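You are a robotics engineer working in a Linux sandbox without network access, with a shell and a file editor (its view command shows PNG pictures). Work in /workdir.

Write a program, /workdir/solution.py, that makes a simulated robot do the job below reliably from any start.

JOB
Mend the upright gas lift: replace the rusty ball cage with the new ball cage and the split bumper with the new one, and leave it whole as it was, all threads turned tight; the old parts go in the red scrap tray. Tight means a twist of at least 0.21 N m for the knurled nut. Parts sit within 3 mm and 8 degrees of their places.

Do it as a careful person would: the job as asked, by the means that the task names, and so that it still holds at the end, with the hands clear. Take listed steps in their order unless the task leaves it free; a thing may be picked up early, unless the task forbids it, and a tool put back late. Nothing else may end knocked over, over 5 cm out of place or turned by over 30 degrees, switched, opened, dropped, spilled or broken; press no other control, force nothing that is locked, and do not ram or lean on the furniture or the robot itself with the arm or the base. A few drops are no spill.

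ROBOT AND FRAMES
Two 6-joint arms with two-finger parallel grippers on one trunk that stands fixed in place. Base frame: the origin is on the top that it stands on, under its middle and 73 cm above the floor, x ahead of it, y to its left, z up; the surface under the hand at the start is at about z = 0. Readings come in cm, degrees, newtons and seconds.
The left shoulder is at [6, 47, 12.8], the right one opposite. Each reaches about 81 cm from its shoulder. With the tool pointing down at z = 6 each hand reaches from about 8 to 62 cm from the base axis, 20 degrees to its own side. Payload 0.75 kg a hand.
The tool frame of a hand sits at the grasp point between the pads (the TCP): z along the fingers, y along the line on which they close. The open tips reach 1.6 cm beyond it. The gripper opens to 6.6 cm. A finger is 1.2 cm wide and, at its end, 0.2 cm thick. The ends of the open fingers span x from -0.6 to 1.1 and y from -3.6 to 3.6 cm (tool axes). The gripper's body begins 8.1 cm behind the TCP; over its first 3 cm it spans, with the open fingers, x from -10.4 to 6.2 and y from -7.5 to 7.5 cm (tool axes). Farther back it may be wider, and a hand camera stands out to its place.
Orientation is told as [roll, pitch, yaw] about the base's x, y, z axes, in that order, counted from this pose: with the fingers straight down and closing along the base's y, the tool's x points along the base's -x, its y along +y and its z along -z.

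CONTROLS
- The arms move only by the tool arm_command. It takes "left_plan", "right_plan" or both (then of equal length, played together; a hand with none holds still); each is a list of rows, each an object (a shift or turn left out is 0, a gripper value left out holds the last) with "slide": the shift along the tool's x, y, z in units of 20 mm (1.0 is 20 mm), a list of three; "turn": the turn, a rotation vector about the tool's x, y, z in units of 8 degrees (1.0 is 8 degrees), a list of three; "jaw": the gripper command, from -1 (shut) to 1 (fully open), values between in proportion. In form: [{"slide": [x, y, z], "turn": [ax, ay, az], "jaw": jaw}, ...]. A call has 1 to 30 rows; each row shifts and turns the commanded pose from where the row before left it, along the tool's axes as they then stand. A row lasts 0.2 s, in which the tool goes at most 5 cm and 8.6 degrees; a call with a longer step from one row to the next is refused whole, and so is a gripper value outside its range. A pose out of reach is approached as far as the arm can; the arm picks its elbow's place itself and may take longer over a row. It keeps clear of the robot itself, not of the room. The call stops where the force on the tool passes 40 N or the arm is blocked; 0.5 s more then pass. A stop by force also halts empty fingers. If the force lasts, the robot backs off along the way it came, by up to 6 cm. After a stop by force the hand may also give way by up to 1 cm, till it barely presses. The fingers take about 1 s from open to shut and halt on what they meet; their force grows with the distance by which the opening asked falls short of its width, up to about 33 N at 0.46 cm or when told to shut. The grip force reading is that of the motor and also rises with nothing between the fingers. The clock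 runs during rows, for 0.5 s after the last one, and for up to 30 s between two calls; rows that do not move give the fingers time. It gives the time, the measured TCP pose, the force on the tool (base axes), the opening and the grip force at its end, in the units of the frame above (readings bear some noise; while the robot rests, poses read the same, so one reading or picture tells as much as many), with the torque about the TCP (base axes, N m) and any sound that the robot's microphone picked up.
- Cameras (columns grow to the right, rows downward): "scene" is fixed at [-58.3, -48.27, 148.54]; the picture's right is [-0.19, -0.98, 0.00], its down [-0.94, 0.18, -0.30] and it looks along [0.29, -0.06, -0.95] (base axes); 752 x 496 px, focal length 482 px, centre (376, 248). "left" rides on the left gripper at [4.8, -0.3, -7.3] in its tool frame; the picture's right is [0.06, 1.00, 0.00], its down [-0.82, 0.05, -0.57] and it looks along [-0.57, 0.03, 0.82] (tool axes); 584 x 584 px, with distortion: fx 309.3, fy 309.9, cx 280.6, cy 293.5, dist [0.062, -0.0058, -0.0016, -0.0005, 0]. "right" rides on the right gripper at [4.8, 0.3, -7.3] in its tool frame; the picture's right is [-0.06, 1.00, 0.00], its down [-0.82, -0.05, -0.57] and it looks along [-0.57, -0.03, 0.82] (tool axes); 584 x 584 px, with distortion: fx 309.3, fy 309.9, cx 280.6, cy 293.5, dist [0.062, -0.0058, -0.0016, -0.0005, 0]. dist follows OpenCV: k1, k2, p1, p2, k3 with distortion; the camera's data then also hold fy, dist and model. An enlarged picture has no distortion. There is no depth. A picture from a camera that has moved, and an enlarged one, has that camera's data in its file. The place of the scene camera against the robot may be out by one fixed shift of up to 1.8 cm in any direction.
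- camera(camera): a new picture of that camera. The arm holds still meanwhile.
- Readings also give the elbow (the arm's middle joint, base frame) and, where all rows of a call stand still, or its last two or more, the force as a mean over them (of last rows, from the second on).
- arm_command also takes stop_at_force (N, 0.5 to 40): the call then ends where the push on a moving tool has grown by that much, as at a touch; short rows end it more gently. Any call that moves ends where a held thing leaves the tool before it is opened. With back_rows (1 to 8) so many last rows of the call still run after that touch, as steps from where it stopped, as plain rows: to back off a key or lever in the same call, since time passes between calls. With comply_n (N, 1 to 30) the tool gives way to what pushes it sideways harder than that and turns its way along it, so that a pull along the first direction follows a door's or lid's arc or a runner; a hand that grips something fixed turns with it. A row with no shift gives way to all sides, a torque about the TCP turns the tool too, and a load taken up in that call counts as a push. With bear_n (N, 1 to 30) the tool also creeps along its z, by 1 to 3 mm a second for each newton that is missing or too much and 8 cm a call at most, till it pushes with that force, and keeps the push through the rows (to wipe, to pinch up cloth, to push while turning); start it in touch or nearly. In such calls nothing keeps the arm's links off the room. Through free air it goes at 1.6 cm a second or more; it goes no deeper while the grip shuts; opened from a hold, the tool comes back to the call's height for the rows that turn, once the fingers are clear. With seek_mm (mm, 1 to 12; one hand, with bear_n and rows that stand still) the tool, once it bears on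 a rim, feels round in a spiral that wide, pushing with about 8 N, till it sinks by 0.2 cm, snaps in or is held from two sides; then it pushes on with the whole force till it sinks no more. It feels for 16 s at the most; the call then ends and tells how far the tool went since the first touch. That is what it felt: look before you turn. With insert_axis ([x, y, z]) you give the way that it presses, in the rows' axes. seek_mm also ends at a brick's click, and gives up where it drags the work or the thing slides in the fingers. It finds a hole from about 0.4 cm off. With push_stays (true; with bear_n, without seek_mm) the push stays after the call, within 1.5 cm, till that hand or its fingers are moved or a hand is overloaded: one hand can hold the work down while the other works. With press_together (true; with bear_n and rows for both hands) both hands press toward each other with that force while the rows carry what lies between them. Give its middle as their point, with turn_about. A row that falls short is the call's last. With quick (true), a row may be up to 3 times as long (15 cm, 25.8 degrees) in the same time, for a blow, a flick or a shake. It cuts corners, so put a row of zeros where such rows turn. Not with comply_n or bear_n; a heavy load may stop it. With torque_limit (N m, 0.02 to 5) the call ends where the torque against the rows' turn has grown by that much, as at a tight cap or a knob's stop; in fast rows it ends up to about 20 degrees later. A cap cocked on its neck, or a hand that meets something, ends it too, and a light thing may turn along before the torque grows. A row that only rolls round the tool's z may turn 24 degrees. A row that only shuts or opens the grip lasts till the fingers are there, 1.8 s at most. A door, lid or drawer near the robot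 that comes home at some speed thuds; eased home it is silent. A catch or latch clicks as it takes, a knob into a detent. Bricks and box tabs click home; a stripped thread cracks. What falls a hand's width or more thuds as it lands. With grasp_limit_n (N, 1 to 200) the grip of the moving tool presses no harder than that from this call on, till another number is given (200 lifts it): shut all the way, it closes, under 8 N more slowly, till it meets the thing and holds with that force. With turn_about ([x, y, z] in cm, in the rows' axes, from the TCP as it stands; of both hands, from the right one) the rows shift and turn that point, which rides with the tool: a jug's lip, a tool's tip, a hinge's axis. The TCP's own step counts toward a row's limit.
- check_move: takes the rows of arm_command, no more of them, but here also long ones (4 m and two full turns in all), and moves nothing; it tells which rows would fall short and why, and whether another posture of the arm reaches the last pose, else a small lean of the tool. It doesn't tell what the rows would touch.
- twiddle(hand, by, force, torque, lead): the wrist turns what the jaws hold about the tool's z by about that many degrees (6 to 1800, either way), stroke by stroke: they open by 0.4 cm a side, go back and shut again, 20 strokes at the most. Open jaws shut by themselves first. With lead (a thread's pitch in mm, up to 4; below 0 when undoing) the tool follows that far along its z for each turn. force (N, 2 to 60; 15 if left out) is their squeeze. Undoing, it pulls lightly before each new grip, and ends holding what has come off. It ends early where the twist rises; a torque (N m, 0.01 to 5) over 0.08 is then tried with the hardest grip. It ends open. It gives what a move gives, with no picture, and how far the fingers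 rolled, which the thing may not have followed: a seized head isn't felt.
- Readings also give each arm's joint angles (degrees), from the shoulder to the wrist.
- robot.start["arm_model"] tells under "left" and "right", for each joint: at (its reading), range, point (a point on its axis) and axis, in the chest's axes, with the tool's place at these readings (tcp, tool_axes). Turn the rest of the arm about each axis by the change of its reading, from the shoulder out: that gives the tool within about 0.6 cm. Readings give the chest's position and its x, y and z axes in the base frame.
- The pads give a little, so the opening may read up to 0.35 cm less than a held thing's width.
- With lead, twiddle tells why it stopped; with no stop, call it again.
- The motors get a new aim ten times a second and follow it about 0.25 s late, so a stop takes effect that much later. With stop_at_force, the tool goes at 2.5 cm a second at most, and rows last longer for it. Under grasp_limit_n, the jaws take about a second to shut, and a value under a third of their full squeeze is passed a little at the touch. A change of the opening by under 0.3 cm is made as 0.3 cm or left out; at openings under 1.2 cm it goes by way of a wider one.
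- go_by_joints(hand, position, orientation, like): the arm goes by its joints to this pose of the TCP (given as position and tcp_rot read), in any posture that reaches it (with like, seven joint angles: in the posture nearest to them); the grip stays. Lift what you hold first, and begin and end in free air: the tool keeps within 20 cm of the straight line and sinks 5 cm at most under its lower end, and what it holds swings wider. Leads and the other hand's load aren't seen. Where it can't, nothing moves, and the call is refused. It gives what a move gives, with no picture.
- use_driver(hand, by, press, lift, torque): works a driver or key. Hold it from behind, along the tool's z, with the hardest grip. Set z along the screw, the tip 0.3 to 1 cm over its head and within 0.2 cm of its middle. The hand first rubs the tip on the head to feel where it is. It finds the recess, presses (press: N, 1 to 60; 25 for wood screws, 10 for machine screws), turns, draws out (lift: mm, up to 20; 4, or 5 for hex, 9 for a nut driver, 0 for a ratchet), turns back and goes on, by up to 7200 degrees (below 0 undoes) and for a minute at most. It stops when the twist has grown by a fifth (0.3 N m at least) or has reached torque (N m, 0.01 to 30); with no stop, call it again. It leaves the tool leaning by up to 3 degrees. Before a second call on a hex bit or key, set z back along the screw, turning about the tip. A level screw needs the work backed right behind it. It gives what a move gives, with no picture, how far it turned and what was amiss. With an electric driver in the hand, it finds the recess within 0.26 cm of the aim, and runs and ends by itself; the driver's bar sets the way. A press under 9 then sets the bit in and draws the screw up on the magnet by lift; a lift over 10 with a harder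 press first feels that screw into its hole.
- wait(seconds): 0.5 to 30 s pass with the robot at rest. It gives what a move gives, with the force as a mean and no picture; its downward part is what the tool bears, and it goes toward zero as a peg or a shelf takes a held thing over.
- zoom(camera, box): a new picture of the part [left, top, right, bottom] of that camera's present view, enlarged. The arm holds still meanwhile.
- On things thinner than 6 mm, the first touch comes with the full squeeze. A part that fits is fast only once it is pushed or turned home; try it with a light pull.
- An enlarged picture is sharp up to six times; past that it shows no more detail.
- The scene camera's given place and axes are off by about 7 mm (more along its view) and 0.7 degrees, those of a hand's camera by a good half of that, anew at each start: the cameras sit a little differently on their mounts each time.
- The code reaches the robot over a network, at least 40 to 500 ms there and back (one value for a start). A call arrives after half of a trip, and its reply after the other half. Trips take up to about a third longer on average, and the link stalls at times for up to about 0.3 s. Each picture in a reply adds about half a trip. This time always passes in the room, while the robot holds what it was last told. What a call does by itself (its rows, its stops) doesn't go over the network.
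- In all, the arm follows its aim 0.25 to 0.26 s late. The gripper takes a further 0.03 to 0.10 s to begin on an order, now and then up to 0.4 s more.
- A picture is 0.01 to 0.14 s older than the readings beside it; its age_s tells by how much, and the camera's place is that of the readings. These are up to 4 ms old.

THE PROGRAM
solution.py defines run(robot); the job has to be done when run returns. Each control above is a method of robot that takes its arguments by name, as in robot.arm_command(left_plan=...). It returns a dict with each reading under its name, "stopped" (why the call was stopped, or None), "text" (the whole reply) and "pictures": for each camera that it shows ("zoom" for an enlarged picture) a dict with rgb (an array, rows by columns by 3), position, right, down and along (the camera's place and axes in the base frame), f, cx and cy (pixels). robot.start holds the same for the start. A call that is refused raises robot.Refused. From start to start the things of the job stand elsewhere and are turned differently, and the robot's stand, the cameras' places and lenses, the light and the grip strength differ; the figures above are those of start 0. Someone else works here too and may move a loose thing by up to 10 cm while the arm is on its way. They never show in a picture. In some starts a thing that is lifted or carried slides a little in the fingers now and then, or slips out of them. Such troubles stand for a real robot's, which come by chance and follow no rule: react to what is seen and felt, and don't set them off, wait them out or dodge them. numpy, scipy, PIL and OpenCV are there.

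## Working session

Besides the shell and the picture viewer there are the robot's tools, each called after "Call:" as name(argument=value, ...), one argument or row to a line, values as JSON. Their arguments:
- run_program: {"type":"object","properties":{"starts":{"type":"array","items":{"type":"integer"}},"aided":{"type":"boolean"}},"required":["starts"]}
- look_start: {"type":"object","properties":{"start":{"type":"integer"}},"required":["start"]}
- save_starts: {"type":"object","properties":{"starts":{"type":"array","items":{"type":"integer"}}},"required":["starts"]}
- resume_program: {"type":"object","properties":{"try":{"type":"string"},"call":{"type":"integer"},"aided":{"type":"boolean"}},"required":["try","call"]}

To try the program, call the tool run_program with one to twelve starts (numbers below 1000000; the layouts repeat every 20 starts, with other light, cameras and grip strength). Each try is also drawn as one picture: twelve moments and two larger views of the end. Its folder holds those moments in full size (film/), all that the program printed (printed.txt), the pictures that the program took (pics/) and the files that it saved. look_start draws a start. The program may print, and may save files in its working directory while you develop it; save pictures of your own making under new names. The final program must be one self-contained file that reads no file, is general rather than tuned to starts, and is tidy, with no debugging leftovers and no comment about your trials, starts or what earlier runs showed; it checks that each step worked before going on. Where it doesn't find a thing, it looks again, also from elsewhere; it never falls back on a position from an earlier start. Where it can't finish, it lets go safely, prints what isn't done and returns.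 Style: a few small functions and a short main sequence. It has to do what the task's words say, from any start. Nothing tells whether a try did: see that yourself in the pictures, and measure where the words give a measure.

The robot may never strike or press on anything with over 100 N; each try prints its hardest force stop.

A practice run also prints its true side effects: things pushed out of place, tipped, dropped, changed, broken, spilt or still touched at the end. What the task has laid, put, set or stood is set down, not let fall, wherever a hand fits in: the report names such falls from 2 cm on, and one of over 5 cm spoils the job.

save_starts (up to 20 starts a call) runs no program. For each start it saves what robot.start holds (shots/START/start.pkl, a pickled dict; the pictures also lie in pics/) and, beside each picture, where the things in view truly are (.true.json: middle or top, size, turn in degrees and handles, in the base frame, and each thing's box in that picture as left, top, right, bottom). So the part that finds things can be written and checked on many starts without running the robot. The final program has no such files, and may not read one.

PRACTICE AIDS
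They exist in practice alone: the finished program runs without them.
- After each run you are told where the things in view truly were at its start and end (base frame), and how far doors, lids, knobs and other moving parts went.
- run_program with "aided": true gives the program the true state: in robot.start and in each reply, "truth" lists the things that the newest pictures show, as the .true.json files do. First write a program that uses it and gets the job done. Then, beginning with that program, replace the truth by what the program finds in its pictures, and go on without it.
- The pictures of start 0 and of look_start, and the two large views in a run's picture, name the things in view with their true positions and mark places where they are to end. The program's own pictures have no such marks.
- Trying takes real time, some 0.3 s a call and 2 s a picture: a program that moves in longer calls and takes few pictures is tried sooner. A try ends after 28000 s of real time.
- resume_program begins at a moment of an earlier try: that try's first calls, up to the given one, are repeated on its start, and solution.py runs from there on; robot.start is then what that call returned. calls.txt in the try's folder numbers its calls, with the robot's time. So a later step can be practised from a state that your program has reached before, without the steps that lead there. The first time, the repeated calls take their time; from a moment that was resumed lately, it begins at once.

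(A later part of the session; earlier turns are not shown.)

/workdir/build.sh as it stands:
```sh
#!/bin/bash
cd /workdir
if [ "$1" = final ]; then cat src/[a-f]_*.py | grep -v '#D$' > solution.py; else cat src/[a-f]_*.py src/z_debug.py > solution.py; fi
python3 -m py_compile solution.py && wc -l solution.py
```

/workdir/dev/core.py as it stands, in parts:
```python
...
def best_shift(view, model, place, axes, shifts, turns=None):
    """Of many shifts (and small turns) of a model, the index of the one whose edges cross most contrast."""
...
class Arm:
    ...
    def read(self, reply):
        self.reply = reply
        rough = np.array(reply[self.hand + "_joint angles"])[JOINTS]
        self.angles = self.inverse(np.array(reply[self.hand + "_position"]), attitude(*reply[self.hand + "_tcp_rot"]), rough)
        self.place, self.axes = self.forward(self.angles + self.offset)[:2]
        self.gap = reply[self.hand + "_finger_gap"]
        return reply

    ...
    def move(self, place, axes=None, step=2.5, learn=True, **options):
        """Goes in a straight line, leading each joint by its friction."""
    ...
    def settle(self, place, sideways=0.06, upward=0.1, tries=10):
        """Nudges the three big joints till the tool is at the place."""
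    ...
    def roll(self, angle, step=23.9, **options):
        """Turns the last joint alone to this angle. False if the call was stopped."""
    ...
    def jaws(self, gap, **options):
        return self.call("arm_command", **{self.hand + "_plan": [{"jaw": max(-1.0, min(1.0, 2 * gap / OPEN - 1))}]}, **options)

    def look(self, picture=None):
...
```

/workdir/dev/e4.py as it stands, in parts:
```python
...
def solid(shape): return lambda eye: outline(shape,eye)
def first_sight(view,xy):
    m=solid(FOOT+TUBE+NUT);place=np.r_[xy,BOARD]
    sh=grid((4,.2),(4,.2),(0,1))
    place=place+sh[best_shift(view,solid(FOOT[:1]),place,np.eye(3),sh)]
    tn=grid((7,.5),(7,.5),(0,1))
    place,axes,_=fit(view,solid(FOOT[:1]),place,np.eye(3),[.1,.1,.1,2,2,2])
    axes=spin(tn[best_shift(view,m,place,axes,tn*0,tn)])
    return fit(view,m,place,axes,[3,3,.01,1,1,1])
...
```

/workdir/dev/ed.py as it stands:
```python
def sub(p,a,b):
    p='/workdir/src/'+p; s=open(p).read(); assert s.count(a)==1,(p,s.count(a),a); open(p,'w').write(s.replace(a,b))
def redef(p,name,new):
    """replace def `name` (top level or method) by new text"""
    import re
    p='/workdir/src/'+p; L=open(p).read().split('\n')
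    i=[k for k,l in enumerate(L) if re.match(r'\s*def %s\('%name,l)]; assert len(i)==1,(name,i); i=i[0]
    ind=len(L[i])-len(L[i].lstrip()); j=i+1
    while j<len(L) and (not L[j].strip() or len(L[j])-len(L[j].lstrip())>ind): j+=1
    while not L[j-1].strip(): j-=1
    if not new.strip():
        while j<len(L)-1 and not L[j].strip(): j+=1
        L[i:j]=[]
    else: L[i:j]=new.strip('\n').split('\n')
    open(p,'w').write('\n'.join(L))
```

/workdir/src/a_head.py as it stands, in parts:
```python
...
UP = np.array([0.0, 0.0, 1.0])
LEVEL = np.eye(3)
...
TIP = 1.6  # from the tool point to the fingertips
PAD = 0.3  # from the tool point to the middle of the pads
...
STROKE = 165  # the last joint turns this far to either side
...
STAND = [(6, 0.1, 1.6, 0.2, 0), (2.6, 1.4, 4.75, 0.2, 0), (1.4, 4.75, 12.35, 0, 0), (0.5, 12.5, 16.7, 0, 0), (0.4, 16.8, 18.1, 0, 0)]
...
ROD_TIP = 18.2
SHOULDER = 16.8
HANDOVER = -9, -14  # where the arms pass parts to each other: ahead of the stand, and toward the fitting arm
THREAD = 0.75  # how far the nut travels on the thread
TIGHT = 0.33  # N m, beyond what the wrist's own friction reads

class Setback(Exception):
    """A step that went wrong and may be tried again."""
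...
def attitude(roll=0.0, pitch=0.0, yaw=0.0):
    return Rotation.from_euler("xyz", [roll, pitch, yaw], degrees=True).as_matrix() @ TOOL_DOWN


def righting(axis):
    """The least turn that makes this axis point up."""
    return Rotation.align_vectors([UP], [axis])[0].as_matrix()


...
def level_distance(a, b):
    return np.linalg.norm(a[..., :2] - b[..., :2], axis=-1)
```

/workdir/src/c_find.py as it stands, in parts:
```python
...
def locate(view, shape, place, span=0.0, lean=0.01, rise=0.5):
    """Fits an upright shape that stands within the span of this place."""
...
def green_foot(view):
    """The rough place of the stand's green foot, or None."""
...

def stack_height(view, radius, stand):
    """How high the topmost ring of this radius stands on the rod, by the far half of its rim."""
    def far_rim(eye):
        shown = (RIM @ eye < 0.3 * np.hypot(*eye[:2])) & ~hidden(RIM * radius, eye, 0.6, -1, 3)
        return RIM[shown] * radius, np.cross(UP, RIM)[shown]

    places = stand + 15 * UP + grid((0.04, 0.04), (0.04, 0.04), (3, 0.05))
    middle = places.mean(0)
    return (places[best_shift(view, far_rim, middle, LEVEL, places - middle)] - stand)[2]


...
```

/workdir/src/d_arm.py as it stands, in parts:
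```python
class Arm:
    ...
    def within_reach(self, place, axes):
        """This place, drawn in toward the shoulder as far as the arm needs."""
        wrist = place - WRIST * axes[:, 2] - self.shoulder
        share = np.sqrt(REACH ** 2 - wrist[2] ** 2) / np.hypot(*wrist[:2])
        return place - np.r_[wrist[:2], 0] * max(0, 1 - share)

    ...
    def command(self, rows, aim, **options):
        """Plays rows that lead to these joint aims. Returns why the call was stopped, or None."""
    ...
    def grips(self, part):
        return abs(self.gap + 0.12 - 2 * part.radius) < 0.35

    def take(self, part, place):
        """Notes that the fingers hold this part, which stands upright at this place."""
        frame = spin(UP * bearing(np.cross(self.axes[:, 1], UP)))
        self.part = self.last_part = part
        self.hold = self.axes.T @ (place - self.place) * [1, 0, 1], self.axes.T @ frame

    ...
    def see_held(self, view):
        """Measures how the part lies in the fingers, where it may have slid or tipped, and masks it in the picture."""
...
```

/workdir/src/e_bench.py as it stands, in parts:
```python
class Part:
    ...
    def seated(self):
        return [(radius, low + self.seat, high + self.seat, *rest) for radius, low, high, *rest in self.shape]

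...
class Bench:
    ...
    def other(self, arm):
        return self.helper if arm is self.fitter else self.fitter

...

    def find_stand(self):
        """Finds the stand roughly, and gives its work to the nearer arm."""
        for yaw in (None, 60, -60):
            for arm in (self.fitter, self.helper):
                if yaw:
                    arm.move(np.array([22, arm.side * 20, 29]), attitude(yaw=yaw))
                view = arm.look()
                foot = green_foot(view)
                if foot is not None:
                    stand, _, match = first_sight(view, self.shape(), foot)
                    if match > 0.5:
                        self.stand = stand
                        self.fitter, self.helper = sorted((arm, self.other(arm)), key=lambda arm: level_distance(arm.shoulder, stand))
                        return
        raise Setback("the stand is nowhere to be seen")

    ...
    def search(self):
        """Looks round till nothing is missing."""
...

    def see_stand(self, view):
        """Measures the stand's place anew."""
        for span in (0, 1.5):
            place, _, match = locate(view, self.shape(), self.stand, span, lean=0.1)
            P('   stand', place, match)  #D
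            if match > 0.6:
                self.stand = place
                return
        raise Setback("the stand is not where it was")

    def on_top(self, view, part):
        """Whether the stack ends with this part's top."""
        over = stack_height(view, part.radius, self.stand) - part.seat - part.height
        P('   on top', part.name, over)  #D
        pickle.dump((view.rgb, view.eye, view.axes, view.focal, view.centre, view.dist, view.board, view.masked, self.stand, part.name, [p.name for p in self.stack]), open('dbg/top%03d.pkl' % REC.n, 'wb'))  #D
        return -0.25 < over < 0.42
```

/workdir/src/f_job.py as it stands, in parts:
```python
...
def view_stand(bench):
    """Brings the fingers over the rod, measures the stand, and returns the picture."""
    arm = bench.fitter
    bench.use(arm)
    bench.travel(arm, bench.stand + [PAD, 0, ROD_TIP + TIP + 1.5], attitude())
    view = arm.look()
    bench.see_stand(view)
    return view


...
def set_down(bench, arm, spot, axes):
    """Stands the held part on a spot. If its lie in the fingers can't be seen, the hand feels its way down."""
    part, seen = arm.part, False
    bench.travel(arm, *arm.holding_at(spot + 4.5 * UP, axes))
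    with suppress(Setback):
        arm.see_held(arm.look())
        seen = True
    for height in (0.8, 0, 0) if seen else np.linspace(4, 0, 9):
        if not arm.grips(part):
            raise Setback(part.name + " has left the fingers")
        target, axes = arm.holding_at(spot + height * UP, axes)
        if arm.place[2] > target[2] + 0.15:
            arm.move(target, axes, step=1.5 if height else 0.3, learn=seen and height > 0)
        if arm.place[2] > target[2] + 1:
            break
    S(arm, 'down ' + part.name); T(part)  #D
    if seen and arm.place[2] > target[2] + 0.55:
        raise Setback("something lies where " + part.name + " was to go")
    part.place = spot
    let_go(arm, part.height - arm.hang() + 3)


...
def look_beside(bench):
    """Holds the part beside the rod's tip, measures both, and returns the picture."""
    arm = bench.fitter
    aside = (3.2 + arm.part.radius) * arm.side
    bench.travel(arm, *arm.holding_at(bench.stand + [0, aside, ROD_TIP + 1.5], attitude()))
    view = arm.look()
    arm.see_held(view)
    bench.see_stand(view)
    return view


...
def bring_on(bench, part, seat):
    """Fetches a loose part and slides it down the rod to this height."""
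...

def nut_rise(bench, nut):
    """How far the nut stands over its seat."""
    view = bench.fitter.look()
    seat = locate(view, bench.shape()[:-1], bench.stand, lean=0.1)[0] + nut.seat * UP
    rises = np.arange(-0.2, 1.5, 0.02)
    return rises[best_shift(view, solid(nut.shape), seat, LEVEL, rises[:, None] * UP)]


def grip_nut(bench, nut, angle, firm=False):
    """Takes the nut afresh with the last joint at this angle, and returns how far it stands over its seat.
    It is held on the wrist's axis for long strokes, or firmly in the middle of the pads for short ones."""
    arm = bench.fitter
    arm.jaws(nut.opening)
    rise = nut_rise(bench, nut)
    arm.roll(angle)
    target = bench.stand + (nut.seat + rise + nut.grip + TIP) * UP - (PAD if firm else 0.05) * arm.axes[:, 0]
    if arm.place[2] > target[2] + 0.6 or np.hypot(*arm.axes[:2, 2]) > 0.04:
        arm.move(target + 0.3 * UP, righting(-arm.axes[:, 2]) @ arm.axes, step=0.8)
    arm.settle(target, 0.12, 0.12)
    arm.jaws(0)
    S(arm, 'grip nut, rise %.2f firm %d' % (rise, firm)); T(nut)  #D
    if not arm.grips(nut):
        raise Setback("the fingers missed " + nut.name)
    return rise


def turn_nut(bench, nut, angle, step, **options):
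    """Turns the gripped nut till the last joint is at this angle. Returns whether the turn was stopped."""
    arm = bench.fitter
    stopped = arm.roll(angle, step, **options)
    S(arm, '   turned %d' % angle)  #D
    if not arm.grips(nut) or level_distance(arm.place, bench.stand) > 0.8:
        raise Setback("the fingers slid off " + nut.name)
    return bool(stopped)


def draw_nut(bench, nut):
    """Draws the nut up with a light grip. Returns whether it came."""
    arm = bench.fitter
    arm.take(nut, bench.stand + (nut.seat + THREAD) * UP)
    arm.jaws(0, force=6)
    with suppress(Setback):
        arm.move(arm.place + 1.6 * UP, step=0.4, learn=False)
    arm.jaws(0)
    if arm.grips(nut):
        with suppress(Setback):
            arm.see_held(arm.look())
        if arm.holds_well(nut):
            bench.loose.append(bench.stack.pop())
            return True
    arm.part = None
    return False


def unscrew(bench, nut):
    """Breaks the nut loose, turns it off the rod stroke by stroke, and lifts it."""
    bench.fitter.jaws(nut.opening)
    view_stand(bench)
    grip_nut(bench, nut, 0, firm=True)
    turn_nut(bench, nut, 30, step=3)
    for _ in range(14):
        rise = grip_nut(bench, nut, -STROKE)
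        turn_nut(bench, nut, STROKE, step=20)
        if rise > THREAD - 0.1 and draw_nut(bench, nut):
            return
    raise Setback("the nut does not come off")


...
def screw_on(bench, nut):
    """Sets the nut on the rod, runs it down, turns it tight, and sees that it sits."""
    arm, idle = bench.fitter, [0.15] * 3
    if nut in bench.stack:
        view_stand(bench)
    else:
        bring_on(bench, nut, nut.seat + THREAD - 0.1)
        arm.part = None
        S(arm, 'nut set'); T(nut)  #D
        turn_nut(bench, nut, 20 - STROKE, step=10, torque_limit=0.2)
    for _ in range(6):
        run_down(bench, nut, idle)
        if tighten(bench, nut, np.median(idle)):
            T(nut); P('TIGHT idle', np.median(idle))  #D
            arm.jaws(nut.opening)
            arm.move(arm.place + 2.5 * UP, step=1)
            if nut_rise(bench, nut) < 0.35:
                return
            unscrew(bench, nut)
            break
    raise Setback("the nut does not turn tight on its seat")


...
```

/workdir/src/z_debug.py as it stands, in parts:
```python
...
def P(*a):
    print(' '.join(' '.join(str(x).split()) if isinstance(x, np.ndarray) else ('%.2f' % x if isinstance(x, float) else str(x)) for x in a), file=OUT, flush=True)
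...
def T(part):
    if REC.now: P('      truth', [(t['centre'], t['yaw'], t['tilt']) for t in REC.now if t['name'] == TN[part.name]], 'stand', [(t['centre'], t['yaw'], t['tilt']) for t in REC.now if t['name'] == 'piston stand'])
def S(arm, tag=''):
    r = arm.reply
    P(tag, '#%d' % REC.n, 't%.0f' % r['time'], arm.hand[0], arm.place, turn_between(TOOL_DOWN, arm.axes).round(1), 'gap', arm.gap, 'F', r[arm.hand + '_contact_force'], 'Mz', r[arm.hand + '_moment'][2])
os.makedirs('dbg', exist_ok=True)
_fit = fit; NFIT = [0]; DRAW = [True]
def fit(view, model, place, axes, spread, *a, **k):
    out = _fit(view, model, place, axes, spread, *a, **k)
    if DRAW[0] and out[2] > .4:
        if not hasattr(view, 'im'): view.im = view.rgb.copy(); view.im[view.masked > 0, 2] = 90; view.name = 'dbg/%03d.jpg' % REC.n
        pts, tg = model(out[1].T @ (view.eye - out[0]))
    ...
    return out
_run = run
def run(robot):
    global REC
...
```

```bash
cd /workdir && cp -r src src_023 && cat > /tmp/e2.py <<'EOF'
exec(open('/workdir/dev/ed.py').read())
redef('e_bench.py', 'find_stand', '''
    def sight_stand(self, view):
        """Notes the stand's rough place if it shows anywhere in this picture. Returns whether it does."""
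        foot = green_foot(view)
        place, _, match = (None, None, 0) if foot is None else first_sight(view, self.shape(), foot)
        if match > 0.5:
            self.stand = place
        return match > 0.5

    def find_stand(self):
        """Finds the stand roughly, and gives its work to the nearer arm."""
        for yaw in (None, 60, -60):
            for arm in (self.fitter, self.helper):
                if yaw:
                    arm.move(np.array([22, arm.side * 20, 29]), attitude(yaw=yaw))
                if self.sight_stand(arm.look()):
                    self.fitter = min(arm, self.other(arm), key=lambda arm: level_distance(arm.shoulder, self.stand))
                    self.helper = next(each for each in self.arms if each is not self.fitter)
                    return
        raise Setback("the stand is nowhere to be seen")
''')
sub('e_bench.py', '''                    self.fitter = min(arm, self.other(arm), key=lambda arm: level_distance(arm.shoulder, self.stand))
                    self.helper = next(each for each in self.arms if each is not self.fitter)
''', '''                    if level_distance(self.helper.shoulder, self.stand) < level_distance(self.fitter.shoulder, self.stand):
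                        self.fitter, self.helper = self.helper, self.fitter
''')
redef('e_bench.py', 'see_stand', '''
    def see_stand(self, view, but=None):
        """Measures the stand's place anew. Returns whether the picture shows it well enough."""
        for span in (0, 1.5):
            place, _, match = locate(view, self.shape(but), self.stand, span, lean=0.1)
            P('   stand', place, match)  #D
            if match > (0.52 if span else 0.6):
                self.stand = place
                return True
        return False

    def check_stand(self, view):
        """Measures the stand's place; if it isn't there, looks for it from farther back."""
        if not self.see_stand(view):
            arm = self.fitter
            arm.move(arm.within_reach(arm.place + [-4, 0, 4], arm.wanted))
            self.sight_stand(arm.look())
            raise Setback("the stand is not where it was")
''')
redef('e_bench.py', 'shape', '''
    def shape(self, but=None):
        return STAND + [drum for part in self.stack if part is not but for drum in part.seated()]
''')
sub('f_job.py', '''    view = arm.look()
    bench.see_stand(view)
    return view
''', '''    view = arm.look()
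    bench.check_stand(view)
    return view
''')
sub('f_job.py', '''    arm.see_held(view)
    bench.see_stand(view)
    return view
''', '''    arm.see_held(view)
    bench.check_stand(view)
    return view
''')
sub('f_job.py', '''        with suppress(Setback):
            bench.see_stand(view)
''', '''        bench.see_stand(view)
''')
redef('f_job.py', 'nut_rise', '''
def see_nut(bench, nut):
    """Measures the stand's place and the nut's height on it."""
    view = bench.fitter.look()
    bench.see_stand(view, but=nut)
    rises = np.arange(-0.2, 1.5, 0.02)
    nut.seat = SHOULDER + rises[best_shift(view, solid(nut.shape), bench.stand + SHOULDER * UP, LEVEL, rises[:, None] * UP)]
''')
redef('f_job.py', 'grip_nut', '''
def grip_nut(bench, nut, angle, firm=False):
    """Takes the nut afresh with the last joint at this angle.
    It is held near the wrist's axis for long strokes, or firmly in the middle of the pads for short ones."""
    arm = bench.fitter
    arm.jaws(nut.opening)
    arm.roll(angle)
    see_nut(bench, nut)
    target = bench.stand + (nut.seat + nut.grip + TIP) * UP - (PAD if firm else PAD / 2) * arm.axes[:, 0]
    if arm.place[2] > target[2] + 0.6 or np.hypot(*arm.axes[:2, 2]) > 0.04:
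        arm.move(target + 0.3 * UP, righting(-arm.axes[:, 2]) @ arm.axes, step=0.8)
    arm.settle(target, 0.12, 0.12)
    arm.jaws(0)
    S(arm, 'grip nut, rise %.2f firm %d' % (nut.seat - SHOULDER, firm)); T(nut); NUTX(bench, nut)  #D
    if not arm.grips(nut):
        raise Setback("the fingers missed " + nut.name)
''')
sub('f_job.py', "    S(arm, '   turned %d' % angle)  #D\n", "    S(arm, '   turned %d' % angle); abs(angle) > 140 and NUTX(bench, nut)  #D\n")
sub('f_job.py', "arm.take(nut, bench.stand + (nut.seat + THREAD) * UP)", "arm.take(nut, bench.stand + nut.seat * UP)")
sub('f_job.py', '''        rise = grip_nut(bench, nut, -STROKE)
''', '''        grip_nut(bench, nut, -STROKE)
''')
sub('f_job.py', "if rise > THREAD - 0.1 and draw_nut", "if nut.seat > THREAD_START and draw_nut")
sub('f_job.py', "bring_on(bench, nut, nut.seat + THREAD - 0.1)", "bring_on(bench, nut, THREAD_START)")
sub('f_job.py', '''            if nut_rise(bench, nut) < 0.35:
''', '''            see_nut(bench, nut)
            if nut.seat < SHOULDER + 0.35:
''')
sub('a_head.py', '''THREAD = 0.75  # how far the nut travels on the thread
''', '')
sub('a_head.py', '''SHOULDER = 16.8
''', '''SHOULDER = 16.8  # of the rod, where the nut seats
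THREAD_START = 17.45  # the nut's height on the thread's first turn
''')
sub('z_debug.py', "os.makedirs('dbg', exist_ok=True)\n", '''os.makedirs('dbg', exist_ok=True)
def NUTX(bench, nut):
    arm = bench.fitter; view = arm.look()
    place, _, match = locate(view, nut.shape, bench.stand + nut.seat * UP, 0.4)
    P('      nut in tool', arm.axes.T @ (place - arm.place), match)
''')
EOF
python3 /tmp/e2.py && ./build.sh final && python3 dev/lint.py && ./build.sh && diff -r src_023 src | head -150
```

```text
1189 solution.py
long outline 28
long fit 25
undefined set()
defs 120 max width 141
1271 solution.py
diff -r src_023/a_head.py src/a_head.py
34c34,35
< SHOULDER = 16.8
---
> SHOULDER = 16.8  # of the rod, where the nut seats
> THREAD_START = 17.45  # the nut's height on the thread's first turn
36d36
< THREAD = 0.75  # how far the nut travels on the thread
diff -r src_023/e_bench.py src/e_bench.py
52,53c52,53
<     def shape(self):
<         return STAND + [drum for part in self.stack for drum in part.seated()]
---
>     def shape(self, but=None):
>         return STAND + [drum for part in self.stack if part is not but for drum in part.seated()]
105a106,113
>     def sight_stand(self, view):
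>         """Notes the stand's rough place if it shows anywhere in this picture. Returns whether it does."""
>         foot = green_foot(view)
>         place, _, match = (None, None, 0) if foot is None else first_sight(view, self.shape(), foot)
>         if match > 0.5:
>             self.stand = place
>         return match > 0.5
> 
112,119c120,123
<                 view = arm.look()
<                 foot = green_foot(view)
<                 if foot is not None:
<                     stand, _, match = first_sight(view, self.shape(), foot)
<                     if match > 0.5:
<                         self.stand = stand
<                         self.fitter, self.helper = sorted((arm, self.other(arm)), key=lambda arm: level_distance(arm.shoulder, stand))
<                         return
---
>                 if self.sight_stand(arm.look()):
>                     if level_distance(self.helper.shoulder, self.stand) < level_distance(self.fitter.shoulder, self.stand):
>                         self.fitter, self.helper = self.helper, self.fitter
>                     return
197,198c201,202
<     def see_stand(self, view):
<         """Measures the stand's place anew."""
---
>     def see_stand(self, view, but=None):
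>         """Measures the stand's place anew. Returns whether the picture shows it well enough."""
200c204
<             place, _, match = locate(view, self.shape(), self.stand, span, lean=0.1)
---
>             place, _, match = locate(view, self.shape(but), self.stand, span, lean=0.1)
202c206
<             if match > 0.6:
---
>             if match > (0.52 if span else 0.6):
204,205c208,217
<                 return
<         raise Setback("the stand is not where it was")
---
>                 return True
>         return False
> 
>     def check_stand(self, view):
>         """Measures the stand's place; if it isn't there, looks for it from farther back."""
>         if not self.see_stand(view):
>             arm = self.fitter
>             arm.move(arm.within_reach(arm.place + [-4, 0, 4], arm.wanted))
>             self.sight_stand(arm.look())
>             raise Setback("the stand is not where it was")
diff -r src_023/f_job.py src/f_job.py
30c30
<     bench.see_stand(view)
---
>     bench.check_stand(view)
158c158
<     bench.see_stand(view)
---
>     bench.check_stand(view)
169,170c169
<         with suppress(Setback):
<             bench.see_stand(view)
---
>         bench.see_stand(view)
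233,234c232,233
< def nut_rise(bench, nut):
<     """How far the nut stands over its seat."""
---
> def see_nut(bench, nut):
>     """Measures the stand's place and the nut's height on it."""
236c235
<     seat = locate(view, bench.shape()[:-1], bench.stand, lean=0.1)[0] + nut.seat * UP
---
>     bench.see_stand(view, but=nut)
238c237
<     return rises[best_shift(view, solid(nut.shape), seat, LEVEL, rises[:, None] * UP)]
---
>     nut.seat = SHOULDER + rises[best_shift(view, solid(nut.shape), bench.stand + SHOULDER * UP, LEVEL, rises[:, None] * UP)]
242,243c241,242
<     """Takes the nut afresh with the last joint at this angle, and returns how far it stands over its seat.
<     It is held on the wrist's axis for long strokes, or firmly in the middle of the pads for short ones."""
---
>     """Takes the nut afresh with the last joint at this angle.
>     It is held near the wrist's axis for long strokes, or firmly in the middle of the pads for short ones."""
246d244
<     rise = nut_rise(bench, nut)
248c246,247
<     target = bench.stand + (nut.seat + rise + nut.grip + TIP) * UP - (PAD if firm else 0.05) * arm.axes[:, 0]
---
>     see_nut(bench, nut)
>     target = bench.stand + (nut.seat + nut.grip + TIP) * UP - (PAD if firm else PAD / 2) * arm.axes[:, 0]
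253c252
<     S(arm, 'grip nut, rise %.2f firm %d' % (rise, firm)); T(nut)  #D
---
>     S(arm, 'grip nut, rise %.2f firm %d' % (nut.seat - SHOULDER, firm)); T(nut); NUTX(bench, nut)  #D
256d254
<     return rise
263c261
<     S(arm, '   turned %d' % angle)  #D
---
>     S(arm, '   turned %d' % angle); abs(angle) > 140 and NUTX(bench, nut)  #D
272c270
<     arm.take(nut, bench.stand + (nut.seat + THREAD) * UP)
---
>     arm.take(nut, bench.stand + nut.seat * UP)
294c292
<         rise = grip_nut(bench, nut, -STROKE)
---
>         grip_nut(bench, nut, -STROKE)
296c294
<         if rise > THREAD - 0.1 and draw_nut(bench, nut):
---
>         if nut.seat > THREAD_START and draw_nut(bench, nut):
333c331
<         bring_on(bench, nut, nut.seat + THREAD - 0.1)
---
>         bring_on(bench, nut, THREAD_START)
343c341,342
<             if nut_rise(bench, nut) < 0.35:
---
>             see_nut(bench, nut)
>             if nut.seat < SHOULDER + 0.35:
diff -r src_023/z_debug.py src/z_debug.py
34a35,38
> def NUTX(bench, nut):
>     arm = bench.fitter; view = arm.look()
>     place, _, match = locate(view, nut.shape, bench.stand + nut.seat * UP, 0.4)
>     P('      nut in tool', arm.axes.T @ (place - arm.place), match)
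```

```bash
cd /workdir && cat > /tmp/e3.py <<'EOF'
exec(open('/workdir/dev/ed.py').read())
sub('c_find.py', '''def stack_height(view, radius, stand):
    """How high the topmost ring of this radius stands on the rod, by the far half of its rim."""
''', '''def stack_height(view, radius, stand, about):
    """How high the topmost ring of this radius stands on the rod, by the far half of its rim."""
''')
sub('c_find.py', "places = stand + 15 * UP + grid", "places = stand + about * UP + grid")
sub('e_bench.py', "        over = stack_height(view, part.radius, self.stand) - part.seat - part.height\n",
 "        top = part.seat + part.height\n        over = stack_height(view, part.radius, self.stand, max(15, top - 2)) - top\n")
sub('z_debug.py', "_run = run\n", '''import re
def hook(owner, name, when, action, before=False):
    inner = owner[name] if isinstance(owner, dict) else getattr(owner, name); done = []
    def f(*a, **k):
        if before and not done and when(*a, **k): done.append(1); P('FAULT', name); action(*a)
        out = inner(*a, **k)
        if not before and not done and when(*a, **k): done.append(1); P('FAULT', name); action(*a)
        return out
    owner.__setitem__(name, f) if isinstance(owner, dict) else setattr(owner, name, f)
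def drop(arm):
    arm.jaws(arm.gap + 0.9); arm.command([{}] * 2, arm.aim); arm.jaws(0)
def fail(*a): raise Setback('injected')
def held(arm, name): return arm.part is not None and name in arm.part.name
def carry_drop(bench, arm, spot, axes):
    arm.move(arm.place + 0.7 * (spot - arm.place) * [1, 1, 0]); drop(arm)
def faults():
    m = re.search(r'start(\\d+)', os.getcwd()); n = int(m.group(1)) if m else 0
    P('cwd', os.getcwd())
    if not 200 <= n < 300: return
    G = globals(); k = (n - 200) % 12
    low = lambda name: hook(Arm, 'lift', lambda arm, h, **k: held(arm, name) and h < 10, lambda arm, *a: drop(arm))
    if k == 0: hook(G, 'turn_nut', lambda b, nut, angle, **k: angle == STROKE and nut.seat > 17.45, fail)
    if k == 1:
        hook(G, 'draw_nut', lambda b, nut: b.fitter.part is nut, lambda b, *a: drop(b.fitter))
        hook(G, 'turn_nut', lambda b, nut, angle, **k: -50 < angle < -30, fail)
    if k == 2: hook(G, 'look_beside', lambda b: held(b.fitter, 'upper'), lambda b: drop(b.fitter))
    if k == 3: hook(G, 'set_down', lambda b, arm, *a: held(arm, 'split'), carry_drop, True)
    if k == 4: low('new bumper')
    if k == 5: low('new ball')
    if k == 6: low('nut')
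    if k == 7: hook(G, 'line_up', lambda b, *a: held(b.fitter, 'lower'), lambda b, *a: drop(b.fitter))
    if k == 8: hook(G, 'set_down', lambda b, arm, *a: held(arm, 'rusty') and arm is b.helper, lambda b, arm, *a: drop(arm), True)
    if k == 9: hook(G, 'set_down', lambda b, arm, *a: held(arm, 'nut'), carry_drop, True)
    if k == 10: hook(G, 'set_down', lambda b, arm, *a: held(arm, 'lower'), carry_drop, True)
    if k == 11: low('tube')
faults()
_run = run
''')
EOF
python3 /tmp/e3.py && ./build.sh
```

```text
1308 solution.py
```

Call:
run_program(
  starts=[200,201,202,203,204,205,206,207,208,209,210,211],
  aided=true,
)

```text
start 200: the program ran to its end; ended at 994 s after 772 calls; force stops 0; side effects: none; picture: runs/029_start200/film.png
truly, at the start (base frame, cm): new bumper middle [26.5, -11.0, 2.9], turned -90.0 degrees; new ball cage middle [26.5, -4.0, 2.4], turned -90.0 degrees; outer tube middle [30.5, 9.0, 12.6], turned -90.0 degrees; knurled nut middle [30.5, 9.0, 18.6], turned -90.0 degrees; red scrap tray top [38.5, -10.0, 1.6], turned -90.0 degrees; piston stand middle [30.5, 9.0, 10.3], turned -90.0 degrees; red scrap tray middle [38.5, -10.0, 2.7], turned -90.0 degrees; repair kit board middle [33.5, 9.0, 1.4], turned -90.0 degrees; gas lift leaflet middle [61.3, 7.8, 13.3], turned -87.0 degrees
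truly, at the end (base frame, cm): outer tube middle [30.5, 9.2, 12.6], turned -91.0 degrees; knurled nut middle [30.4, 9.1, 18.6], turned -33.0 degrees; rusty ball cage middle [38.2, -7.5, 2.0], turned 101.0 degrees; split bumper middle [38.2, -11.8, 2.5], turned -24.0 degrees; red scrap tray top [38.5, -9.7, 1.6], turned -90.0 degrees; piston stand middle [30.4, 9.1, 10.3], turned -91.0 degrees; red scrap tray middle [38.5, -9.7, 2.7], turned -90.0 degrees; repair kit board middle [33.5, 9.0, 1.4], turned -90.0 degrees

start 201: the program ran to its end; ended at 967 s after 721 calls; force stops 0; side effects: none; picture: runs/029_start201/film.png
truly, at the start (base frame, cm): new bumper middle [26.5, -6.0, 2.9], turned -90.0 degrees; new ball cage middle [26.5, 1.0, 2.4], turned -90.0 degrees; outer tube middle [30.5, 14.0, 12.6], turned -90.0 degrees; knurled nut middle [30.5, 14.0, 18.6], turned -90.0 degrees; red scrap tray top [38.5, -5.0, 1.6], turned -90.0 degrees; piston stand middle [30.5, 14.0, 10.3], turned -90.0 degrees; red scrap tray middle [38.5, -5.0, 2.7], turned -90.0 degrees; repair kit board middle [33.5, 14.0, 1.4], turned -90.0 degrees; gas lift leaflet middle [62.0, 13.5, 13.3], turned -89.0 degrees
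truly, at the end (base frame, cm): outer tube middle [30.0, 14.2, 12.6], turned -82.0 degrees; knurled nut middle [30.0, 14.2, 18.6], turned -80.0 degrees; rusty ball cage middle [38.3, -2.6, 2.0], turned -83.0 degrees; split bumper middle [37.9, -7.0, 2.5], turned -24.0 degrees; red scrap tray top [38.5, -5.0, 1.6], turned -90.0 degrees; piston stand middle [30.0, 14.2, 10.3], turned -86.0 degrees; repair kit board middle [33.5, 14.0, 1.4], turned -90.0 degrees; red scrap tray middle [38.5, -5.0, 2.7], turned -90.0 degrees

start 202: the program ran to its end; ended at 975 s after 705 calls; force stops 0; side effects: none; picture: runs/029_start202/film.png
truly, at the start (base frame, cm): new bumper middle [26.5, -6.0, 2.9], turned -90.0 degrees; new ball cage middle [26.5, 1.0, 2.4], turned -90.0 degrees; outer tube middle [30.5, 14.0, 12.6], turned -90.0 degrees; knurled nut middle [30.5, 14.0, 18.6], turned -90.0 degrees; red scrap tray top [35.8, -4.1, 1.6], turned -99.0 degrees; red scrap tray middle [35.8, -4.1, 2.7], turned -99.0 degrees; piston stand middle [30.5, 14.0, 10.3], turned -90.0 degrees; repair kit board middle [33.5, 14.0, 1.4], turned -90.0 degrees; gas lift leaflet middle [60.7, 15.9, 13.3], turned -90.0 degrees
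truly, at the end (base frame, cm): outer tube middle [30.5, 14.1, 12.6], turned -92.0 degrees; knurled nut middle [30.4, 14.1, 18.6], turned -35.0 degrees; rusty ball cage middle [35.7, -1.8, 2.0], turned -98.0 degrees; split bumper middle [35.0, -5.8, 2.5], turned -97.0 degrees; red scrap tray top [35.8, -3.9, 1.6], turned -99.0 degrees; piston stand middle [30.4, 14.1, 10.3], turned -90.0 degrees; repair kit board middle [33.5, 14.0, 1.4], turned -90.0 degrees; red scrap tray middle [35.8, -3.9, 2.7], turned -99.0 degrees

start 203: the program ran to its end; ended at 899 s after 665 calls; force stops 0; side effects: none; picture: runs/029_start203/film.png
truly, at the start (base frame, cm): new bumper middle [26.5, -6.0, 2.9], turned -90.0 degrees; new ball cage middle [26.5, 1.0, 2.4], turned -90.0 degrees; outer tube middle [30.5, 14.0, 12.6], turned -90.0 degrees; knurled nut middle [30.5, 14.0, 18.6], turned -90.0 degrees; red scrap tray top [38.5, -5.0, 1.6], turned -90.0 degrees; piston stand middle [30.5, 14.0, 10.3], turned -90.0 degrees; red scrap tray middle [38.5, -5.0, 2.7], turned -90.0 degrees; repair kit board middle [33.5, 14.0, 1.4], turned -90.0 degrees; gas lift leaflet middle [60.2, 15.8, 13.3], turned -92.0 degrees
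truly, at the end (base frame, cm): outer tube middle [30.4, 14.0, 12.6], turned -97.0 degrees; knurled nut middle [30.4, 14.0, 18.6], turned -33.0 degrees; rusty ball cage middle [37.8, -2.6, 2.0], turned -91.0 degrees; split bumper middle [37.9, -6.7, 2.5], turned -21.0 degrees; red scrap tray top [38.5, -5.0, 1.6], turned -90.0 degrees; piston stand middle [30.4, 14.0, 10.3], turned -91.0 degrees; repair kit board middle [33.5, 14.0, 1.4], turned -90.0 degrees; red scrap tray middle [38.5, -5.0, 2.7], turned -90.0 degrees

start 204: the program ran to its end; ended at 832 s after 516 calls; force stops 0; side effects: none; picture: runs/029_start204/film.png
truly, at the start (base frame, cm): new bumper middle [26.5, -6.0, 2.9], turned -90.0 degrees; new ball cage middle [26.5, 1.0, 2.4], turned -90.0 degrees; outer tube middle [30.5, 14.0, 12.6], turned -90.0 degrees; knurled nut middle [30.5, 14.0, 18.6], turned -90.0 degrees; red scrap tray top [38.5, -5.0, 1.6], turned -90.0 degrees; piston stand middle [30.5, 14.0, 10.3], turned -90.0 degrees; repair kit board middle [33.5, 14.0, 1.4], turned -90.0 degrees; red scrap tray middle [38.5, -5.0, 2.7], turned -90.0 degrees; gas lift leaflet middle [60.8, 12.8, 13.3], turned -89.0 degrees
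truly, at the end (base frame, cm): new bumper middle [27.2, -7.8, 2.4], turned -176.0 degrees; new ball cage middle [26.5, 1.0, 2.4], turned -90.0 degrees; bearing washer middle [32.6, 32.1, 1.5], turned -135.0 degrees; outer tube middle [23.5, 42.7, 6.6], turned -89.0 degrees; knurled nut middle [32.4, 26.5, 1.9], turned -51.0 degrees; rusty ball cage middle [38.0, -2.8, 2.0], turned -90.0 degrees; split bumper middle [37.9, -7.0, 2.5], turned -90.0 degrees; red scrap tray top [38.5, -5.0, 1.6], turned -90.0 degrees; piston stand middle [30.5, 14.0, 10.3], turned -90.0 degrees; repair kit board middle [33.5, 14.0, 1.4], turned -90.0 degrees; red scrap tray middle [38.5, -5.0, 2.7], turned -90.0 degrees
Stopped, as the new bumper cannot be found. Not done: put on the new bumper, put on the lower washer, put on the new ball cage, put on the upper washer, put on the outer tube, screw on the knurled nut, scrap the rusty ball cage, scrap the split bumper

start 205: the program ran to its end; ended at 868 s after 703 calls; force stops 1, the hardest at 40 N; side effects: none; picture: runs/029_start205/film.png
truly, at the start (base frame, cm): new bumper middle [26.5, -6.0, 2.9], turned -90.0 degrees; new ball cage middle [26.5, 1.0, 2.4], turned -90.0 degrees; outer tube middle [30.5, 14.0, 12.6], turned -90.0 degrees; knurled nut middle [30.5, 14.0, 18.6], turned -90.0 degrees; red scrap tray top [38.5, -5.0, 1.6], turned -90.0 degrees; red scrap tray middle [38.5, -5.0, 2.7], turned -90.0 degrees; piston stand middle [30.5, 14.0, 10.3], turned -90.0 degrees; repair kit board middle [33.5, 14.0, 1.4], turned -90.0 degrees; gas lift leaflet middle [60.9, 14.9, 13.3], turned -91.0 degrees
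truly, at the end (base frame, cm): outer tube middle [30.5, 14.0, 12.6], turned -91.0 degrees; knurled nut middle [35.2, 30.0, 1.9], turned -21.0 degrees; rusty ball cage middle [38.1, -2.6, 2.0], turned -68.0 degrees; split bumper middle [37.8, -6.7, 2.5], turned -86.0 degrees; red scrap tray top [38.5, -5.0, 1.6], turned -90.0 degrees; piston stand middle [30.5, 14.1, 10.3], turned -90.0 degrees; repair kit board middle [33.5, 14.0, 1.4], turned -90.0 degrees; red scrap tray middle [38.5, -5.0, 2.7], turned -90.0 degrees
Stopped, as the fingers missed the knurled nut. Not done: screw on the knurled nut, scrap the rusty ball cage, scrap the split bumper

start 206: the program ran to its end; ended at 498 s after 346 calls; force stops 0; side effects: none; picture: runs/029_start206/film.png
truly, at the start (base frame, cm): new bumper middle [26.5, -6.0, 2.9], turned -90.0 degrees; new ball cage middle [26.5, 1.0, 2.4], turned -90.0 degrees; outer tube middle [30.5, 14.0, 12.6], turned -90.0 degrees; knurled nut middle [30.5, 14.0, 18.6], turned -90.0 degrees; red scrap tray top [38.5, -5.0, 1.6], turned -90.0 degrees; piston stand middle [30.5, 14.0, 10.3], turned -90.0 degrees; red scrap tray middle [38.5, -5.0, 2.7], turned -90.0 degrees; repair kit board middle [33.5, 14.0, 1.4], turned -90.0 degrees; gas lift leaflet middle [61.0, 9.1, 13.3], turned -88.0 degrees
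truly, at the end (base frame, cm): new bumper middle [26.5, -6.0, 2.9], turned -90.0 degrees; new ball cage middle [26.5, 1.0, 2.4], turned -90.0 degrees; outer tube middle [30.4, 14.2, 12.6], turned -95.0 degrees; knurled nut middle [30.4, 14.1, 19.4], turned -155.0 degrees; red scrap tray top [38.5, -5.0, 1.6], turned -90.0 degrees; piston stand middle [30.4, 14.1, 10.3], turned -89.0 degrees; repair kit board middle [33.5, 14.0, 1.4], turned -90.0 degrees; red scrap tray middle [38.5, -5.0, 2.7], turned -90.0 degrees
Stopped, as the stand is not where it was. Not done: take off the knurled nut, take off the outer tube, take off the upper washer, take off the rusty ball cage, scrap the rusty ball cage, take off the lower washer, take off the split bumper, scrap the split bumper, put on the new bumper, put on the lower washer, put on the new ball cage, put on the upper washer, put on the outer tube, screw on the knurled nut, scrap the rusty ball cage, scrap the split bumper

start 207: the program ran to its end; ended at 1055 s after 741 calls; force stops 0; side effects: none; picture: runs/029_start207/film.png
truly, at the start (base frame, cm): new bumper middle [26.5, -6.0, 2.9], turned -90.0 degrees; new ball cage middle [26.5, 1.0, 2.4], turned -90.0 degrees; outer tube middle [30.5, 14.0, 12.6], turned -90.0 degrees; knurled nut middle [30.5, 14.0, 18.6], turned -90.0 degrees; red scrap tray top [38.5, -5.0, 1.6], turned -90.0 degrees; red scrap tray middle [38.5, -5.0, 2.7], turned -90.0 degrees; piston stand middle [30.5, 14.0, 10.3], turned -90.0 degrees; repair kit board middle [33.5, 14.0, 1.4], turned -90.0 degrees; gas lift leaflet middle [61.9, 14.9, 13.3], turned -90.0 degrees
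truly, at the end (base frame, cm): outer tube middle [30.4, 14.2, 12.6], turned -99.0 degrees; knurled nut middle [30.4, 14.2, 18.6], turned 100.0 degrees; rusty ball cage middle [38.2, -2.9, 2.0], turned -90.0 degrees; split bumper middle [38.0, -6.8, 2.5], turned -90.0 degrees; red scrap tray top [38.5, -5.0, 1.6], turned -90.0 degrees; piston stand middle [30.4, 14.2, 10.3], turned -91.0 degrees; repair kit board middle [33.5, 14.0, 1.4], turned -90.0 degrees; red scrap tray middle [38.5, -5.0, 2.7], turned -90.0 degrees

start 208: the program ran to its end; ended at 699 s after 417 calls; force stops 0; side effects: gl cage old was dropped, not set down; picture: runs/029_start208/film.png
truly, at the start (base frame, cm): new bumper middle [26.5, -6.0, 2.9], turned -90.0 degrees; new ball cage middle [26.5, 1.0, 2.4], turned -90.0 degrees; outer tube middle [30.5, 14.0, 12.6], turned -90.0 degrees; knurled nut middle [30.5, 14.0, 18.6], turned -90.0 degrees; red scrap tray top [38.5, -5.0, 1.6], turned -90.0 degrees; piston stand middle [30.5, 14.0, 10.3], turned -90.0 degrees; red scrap tray middle [38.5, -5.0, 2.7], turned -90.0 degrees; repair kit board middle [33.5, 14.0, 1.4], turned -90.0 degrees; gas lift leaflet middle [60.4, 13.0, 13.3], turned -88.0 degrees
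truly, at the end (base frame, cm): new bumper middle [26.5, -6.0, 2.9], turned -90.0 degrees; bearing washer middle [30.5, 14.0, 15.8], turned -90.0 degrees; new ball cage middle [26.5, 1.0, 2.4], turned -90.0 degrees; bearing washer middle [32.7, 32.2, 1.5], turned -49.0 degrees; outer tube middle [23.5, 42.3, 6.6], turned -89.0 degrees; knurled nut middle [32.7, 26.6, 1.9], turned -37.0 degrees; rusty ball cage middle [37.5, 0.0, 2.8], turned 136.0 degrees; split bumper middle [30.5, 14.0, 14.6], turned -90.0 degrees; red scrap tray top [38.5, -5.0, 1.6], turned -90.0 degrees; piston stand middle [30.5, 14.0, 10.3], turned -90.0 degrees; repair kit board middle [33.5, 14.0, 1.4], turned -90.0 degrees; red scrap tray middle [38.5, -5.0, 2.7], turned -90.0 degrees
Stopped, as the rusty ball cage cannot be found. Not done: scrap the rusty ball cage, take off the lower washer, take off the split bumper, scrap the split bumper, put on the new bumper, put on the lower washer, put on the new ball cage, put on the upper washer, put on the outer tube, screw on the knurled nut, scrap the rusty ball cage, scrap the split bumper

start 209: the program ran to its end; ended at 1092 s after 752 calls; force stops 1, the hardest at 40 N; side effects: none; picture: runs/029_start209/film.png
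truly, at the start (base frame, cm): new bumper middle [26.5, -6.0, 2.9], turned -90.0 degrees; new ball cage middle [26.5, 1.0, 2.4], turned -90.0 degrees; outer tube middle [30.5, 14.0, 12.6], turned -90.0 degrees; knurled nut middle [30.5, 14.0, 18.6], turned -90.0 degrees; red scrap tray top [38.5, -5.0, 1.6], turned -90.0 degrees; red scrap tray middle [38.5, -5.0, 2.7], turned -90.0 degrees; piston stand middle [30.5, 14.0, 10.3], turned -90.0 degrees; repair kit board middle [33.5, 14.0, 1.4], turned -90.0 degrees; gas lift leaflet middle [60.7, 12.7, 13.3], turned -90.0 degrees
truly, at the end (base frame, cm): outer tube middle [30.6, 13.9, 12.6], turned -90.0 degrees; knurled nut middle [32.6, 26.5, 1.9], turned -26.0 degrees; rusty ball cage middle [37.7, -2.5, 2.0], turned -93.0 degrees; split bumper middle [37.7, -6.9, 2.5], turned -112.0 degrees; red scrap tray top [38.5, -4.7, 1.6], turned -90.0 degrees; piston stand middle [30.5, 13.9, 10.3], turned -90.0 degrees; repair kit board middle [33.5, 14.0, 1.4], turned -90.0 degrees; red scrap tray middle [38.5, -4.7, 2.7], turned -90.0 degrees
Stopped, as the fingers missed the knurled nut. Not done: screw on the knurled nut, scrap the rusty ball cage, scrap the split bumper

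start 210: the program ran to its end; ended at 1195 s after 780 calls; force stops 0; side effects: none; picture: runs/029_start210/film.png
truly, at the start (base frame, cm): new bumper middle [26.5, -11.0, 2.9], turned -90.0 degrees; new ball cage middle [26.5, -4.0, 2.4], turned -90.0 degrees; outer tube middle [30.5, 9.0, 12.6], turned -90.0 degrees; knurled nut middle [30.5, 9.0, 18.6], turned -90.0 degrees; red scrap tray top [38.5, -10.0, 1.6], turned -90.0 degrees; piston stand middle [30.5, 9.0, 10.3], turned -90.0 degrees; red scrap tray middle [38.5, -10.0, 2.7], turned -90.0 degrees; repair kit board middle [33.5, 9.0, 1.4], turned -90.0 degrees; gas lift leaflet middle [60.7, 0.5, 13.3], turned -89.0 degrees
truly, at the end (base frame, cm): outer tube middle [30.5, 9.0, 12.6], turned -91.0 degrees; knurled nut middle [30.4, 9.1, 18.6], turned -46.0 degrees; rusty ball cage middle [37.8, -7.6, 2.0], turned 100.0 degrees; red scrap tray top [38.5, -9.8, 1.6], turned -90.0 degrees; piston stand middle [30.4, 9.1, 10.3], turned -90.0 degrees; repair kit board middle [33.5, 9.0, 1.4], turned -90.0 degrees; red scrap tray middle [38.5, -9.8, 2.7], turned -90.0 degrees

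start 211: the program ran to its end; ended at 1148 s after 833 calls; force stops 0; side effects: none; picture: runs/029_start211/film.png
truly, at the start (base frame, cm): new bumper middle [26.5, -11.0, 2.9], turned -90.0 degrees; new ball cage middle [26.5, -4.0, 2.4], turned -90.0 degrees; outer tube middle [30.5, 9.0, 12.6], turned -90.0 degrees; knurled nut middle [30.5, 9.0, 18.6], turned -90.0 degrees; red scrap tray top [38.5, -10.0, 1.6], turned -90.0 degrees; piston stand middle [30.5, 9.0, 10.3], turned -90.0 degrees; red scrap tray middle [38.5, -10.0, 2.7], turned -90.0 degrees; repair kit board middle [33.5, 9.0, 1.4], turned -90.0 degrees; gas lift leaflet middle [61.0, 2.6, 13.3], turned -90.0 degrees
truly, at the end (base frame, cm): new bumper middle [30.7, 9.0, 14.6], turned 23.0 degrees; bearing washer middle [30.6, 8.9, 15.8], turned -90.0 degrees; new ball cage middle [30.6, 9.0, 16.5], turned -91.0 degrees; bearing washer middle [30.6, 9.0, 17.2], turned -22.0 degrees; outer tube middle [12.9, 31.3, 2.4], turned -81.0 degrees; knurled nut middle [32.5, 21.8, 1.9], turned -52.0 degrees; rusty ball cage middle [37.9, -7.8, 2.0], turned -90.0 degrees; split bumper middle [38.0, -11.8, 2.5], turned -96.0 degrees; red scrap tray top [38.5, -10.0, 1.6], turned -90.0 degrees; piston stand middle [30.6, 9.0, 10.3], turned -90.0 degrees; red scrap tray middle [38.5, -10.0, 2.7], turned -90.0 degrees; repair kit board middle [33.6, 9.0, 1.4], turned -90.0 degrees
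Stopped, as the outer tube cannot be found. Not done: put on the outer tube, screw on the knurled nut, scrap the rusty ball cage, scrap the split bumper
```

```bash
cd /workdir && for d in runs/029_*; do echo "== $d"; grep -E "FAULT|SETBACK|STOPPED.*(force|blocked)" $d/out.txt | cut -c1-150 | uniq -f2 | head -12; done
```

```text
== runs/029_start200
FAULT turn_nut
SETBACK #112 injected
== runs/029_start201
FAULT draw_nut
SETBACK #120 the knurled nut has left the fingers
SETBACK #147 the fingers slid off the knurled nut
SETBACK #324 the split bumper is not where it was
FAULT turn_nut
SETBACK #626 injected
== runs/029_start202
FAULT look_beside
SETBACK #158 the upper washer has left the fingers
== runs/029_start203
FAULT set_down
SETBACK #238 the split bumper has left the fingers
== runs/029_start204
FAULT lift
SETBACK #319 the new bumper has left the fingers
SETBACK #359 the new bumper cannot be found
== runs/029_start205
FAULT lift
SETBACK #423 the new ball cage has left the fingers
  #492 arm_command STOPPED stopped in row 2 (left hand): the force on the tool passed its limit at 40 N (the readings are from after the stop); the co
SETBACK #492 stopped in row 2 (left hand): the force on the tool passed its limit at 40 N (the readings are from after the stop); the commanded pose i
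SETBACK #629 stopped in row 5 (left hand): the held thing left the tool; the commanded pose is now the measured one
SETBACK #645 the fingers missed the knurled nut
== runs/029_start206
SETBACK #173 the nut does not come off
SETBACK #180 the stand is not where it was
SETBACK #319 the nut does not come off
SETBACK #326 the stand is not where it was
== runs/029_start207
SETBACK #158 the nut does not come off
FAULT line_up
SETBACK #478 the lower washer sticks on the rod
== runs/029_start208
FAULT set_down
SETBACK #220 the rusty ball cage has left the fingers
SETBACK #257 the rusty ball cage cannot be found
== runs/029_start209
FAULT set_down
SETBACK #124 the knurled nut has left the fingers
SETBACK #164 the knurled nut cannot be found
  #668 arm_command STOPPED stopped in row 2 (left hand): the force on the tool passed its limit at 40 N (the readings are from after the stop); the co
SETBACK #668 stopped in row 2 (left hand): the force on the tool passed its limit at 40 N (the readings are from after the stop); the commanded pose i
SETBACK #689 the fingers missed the knurled nut
== runs/029_start210
FAULT set_down
SETBACK #274 the lower washer has left the fingers
== runs/029_start211
SETBACK #317 the new bumper is not where it was
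SETBACK #589 the upper washer sticks on the rod
SETBACK #592 the upper washer has slid in the fingers
SETBACK #643 the outer tube is not where it was
SETBACK #680 the outer tube cannot be found
```

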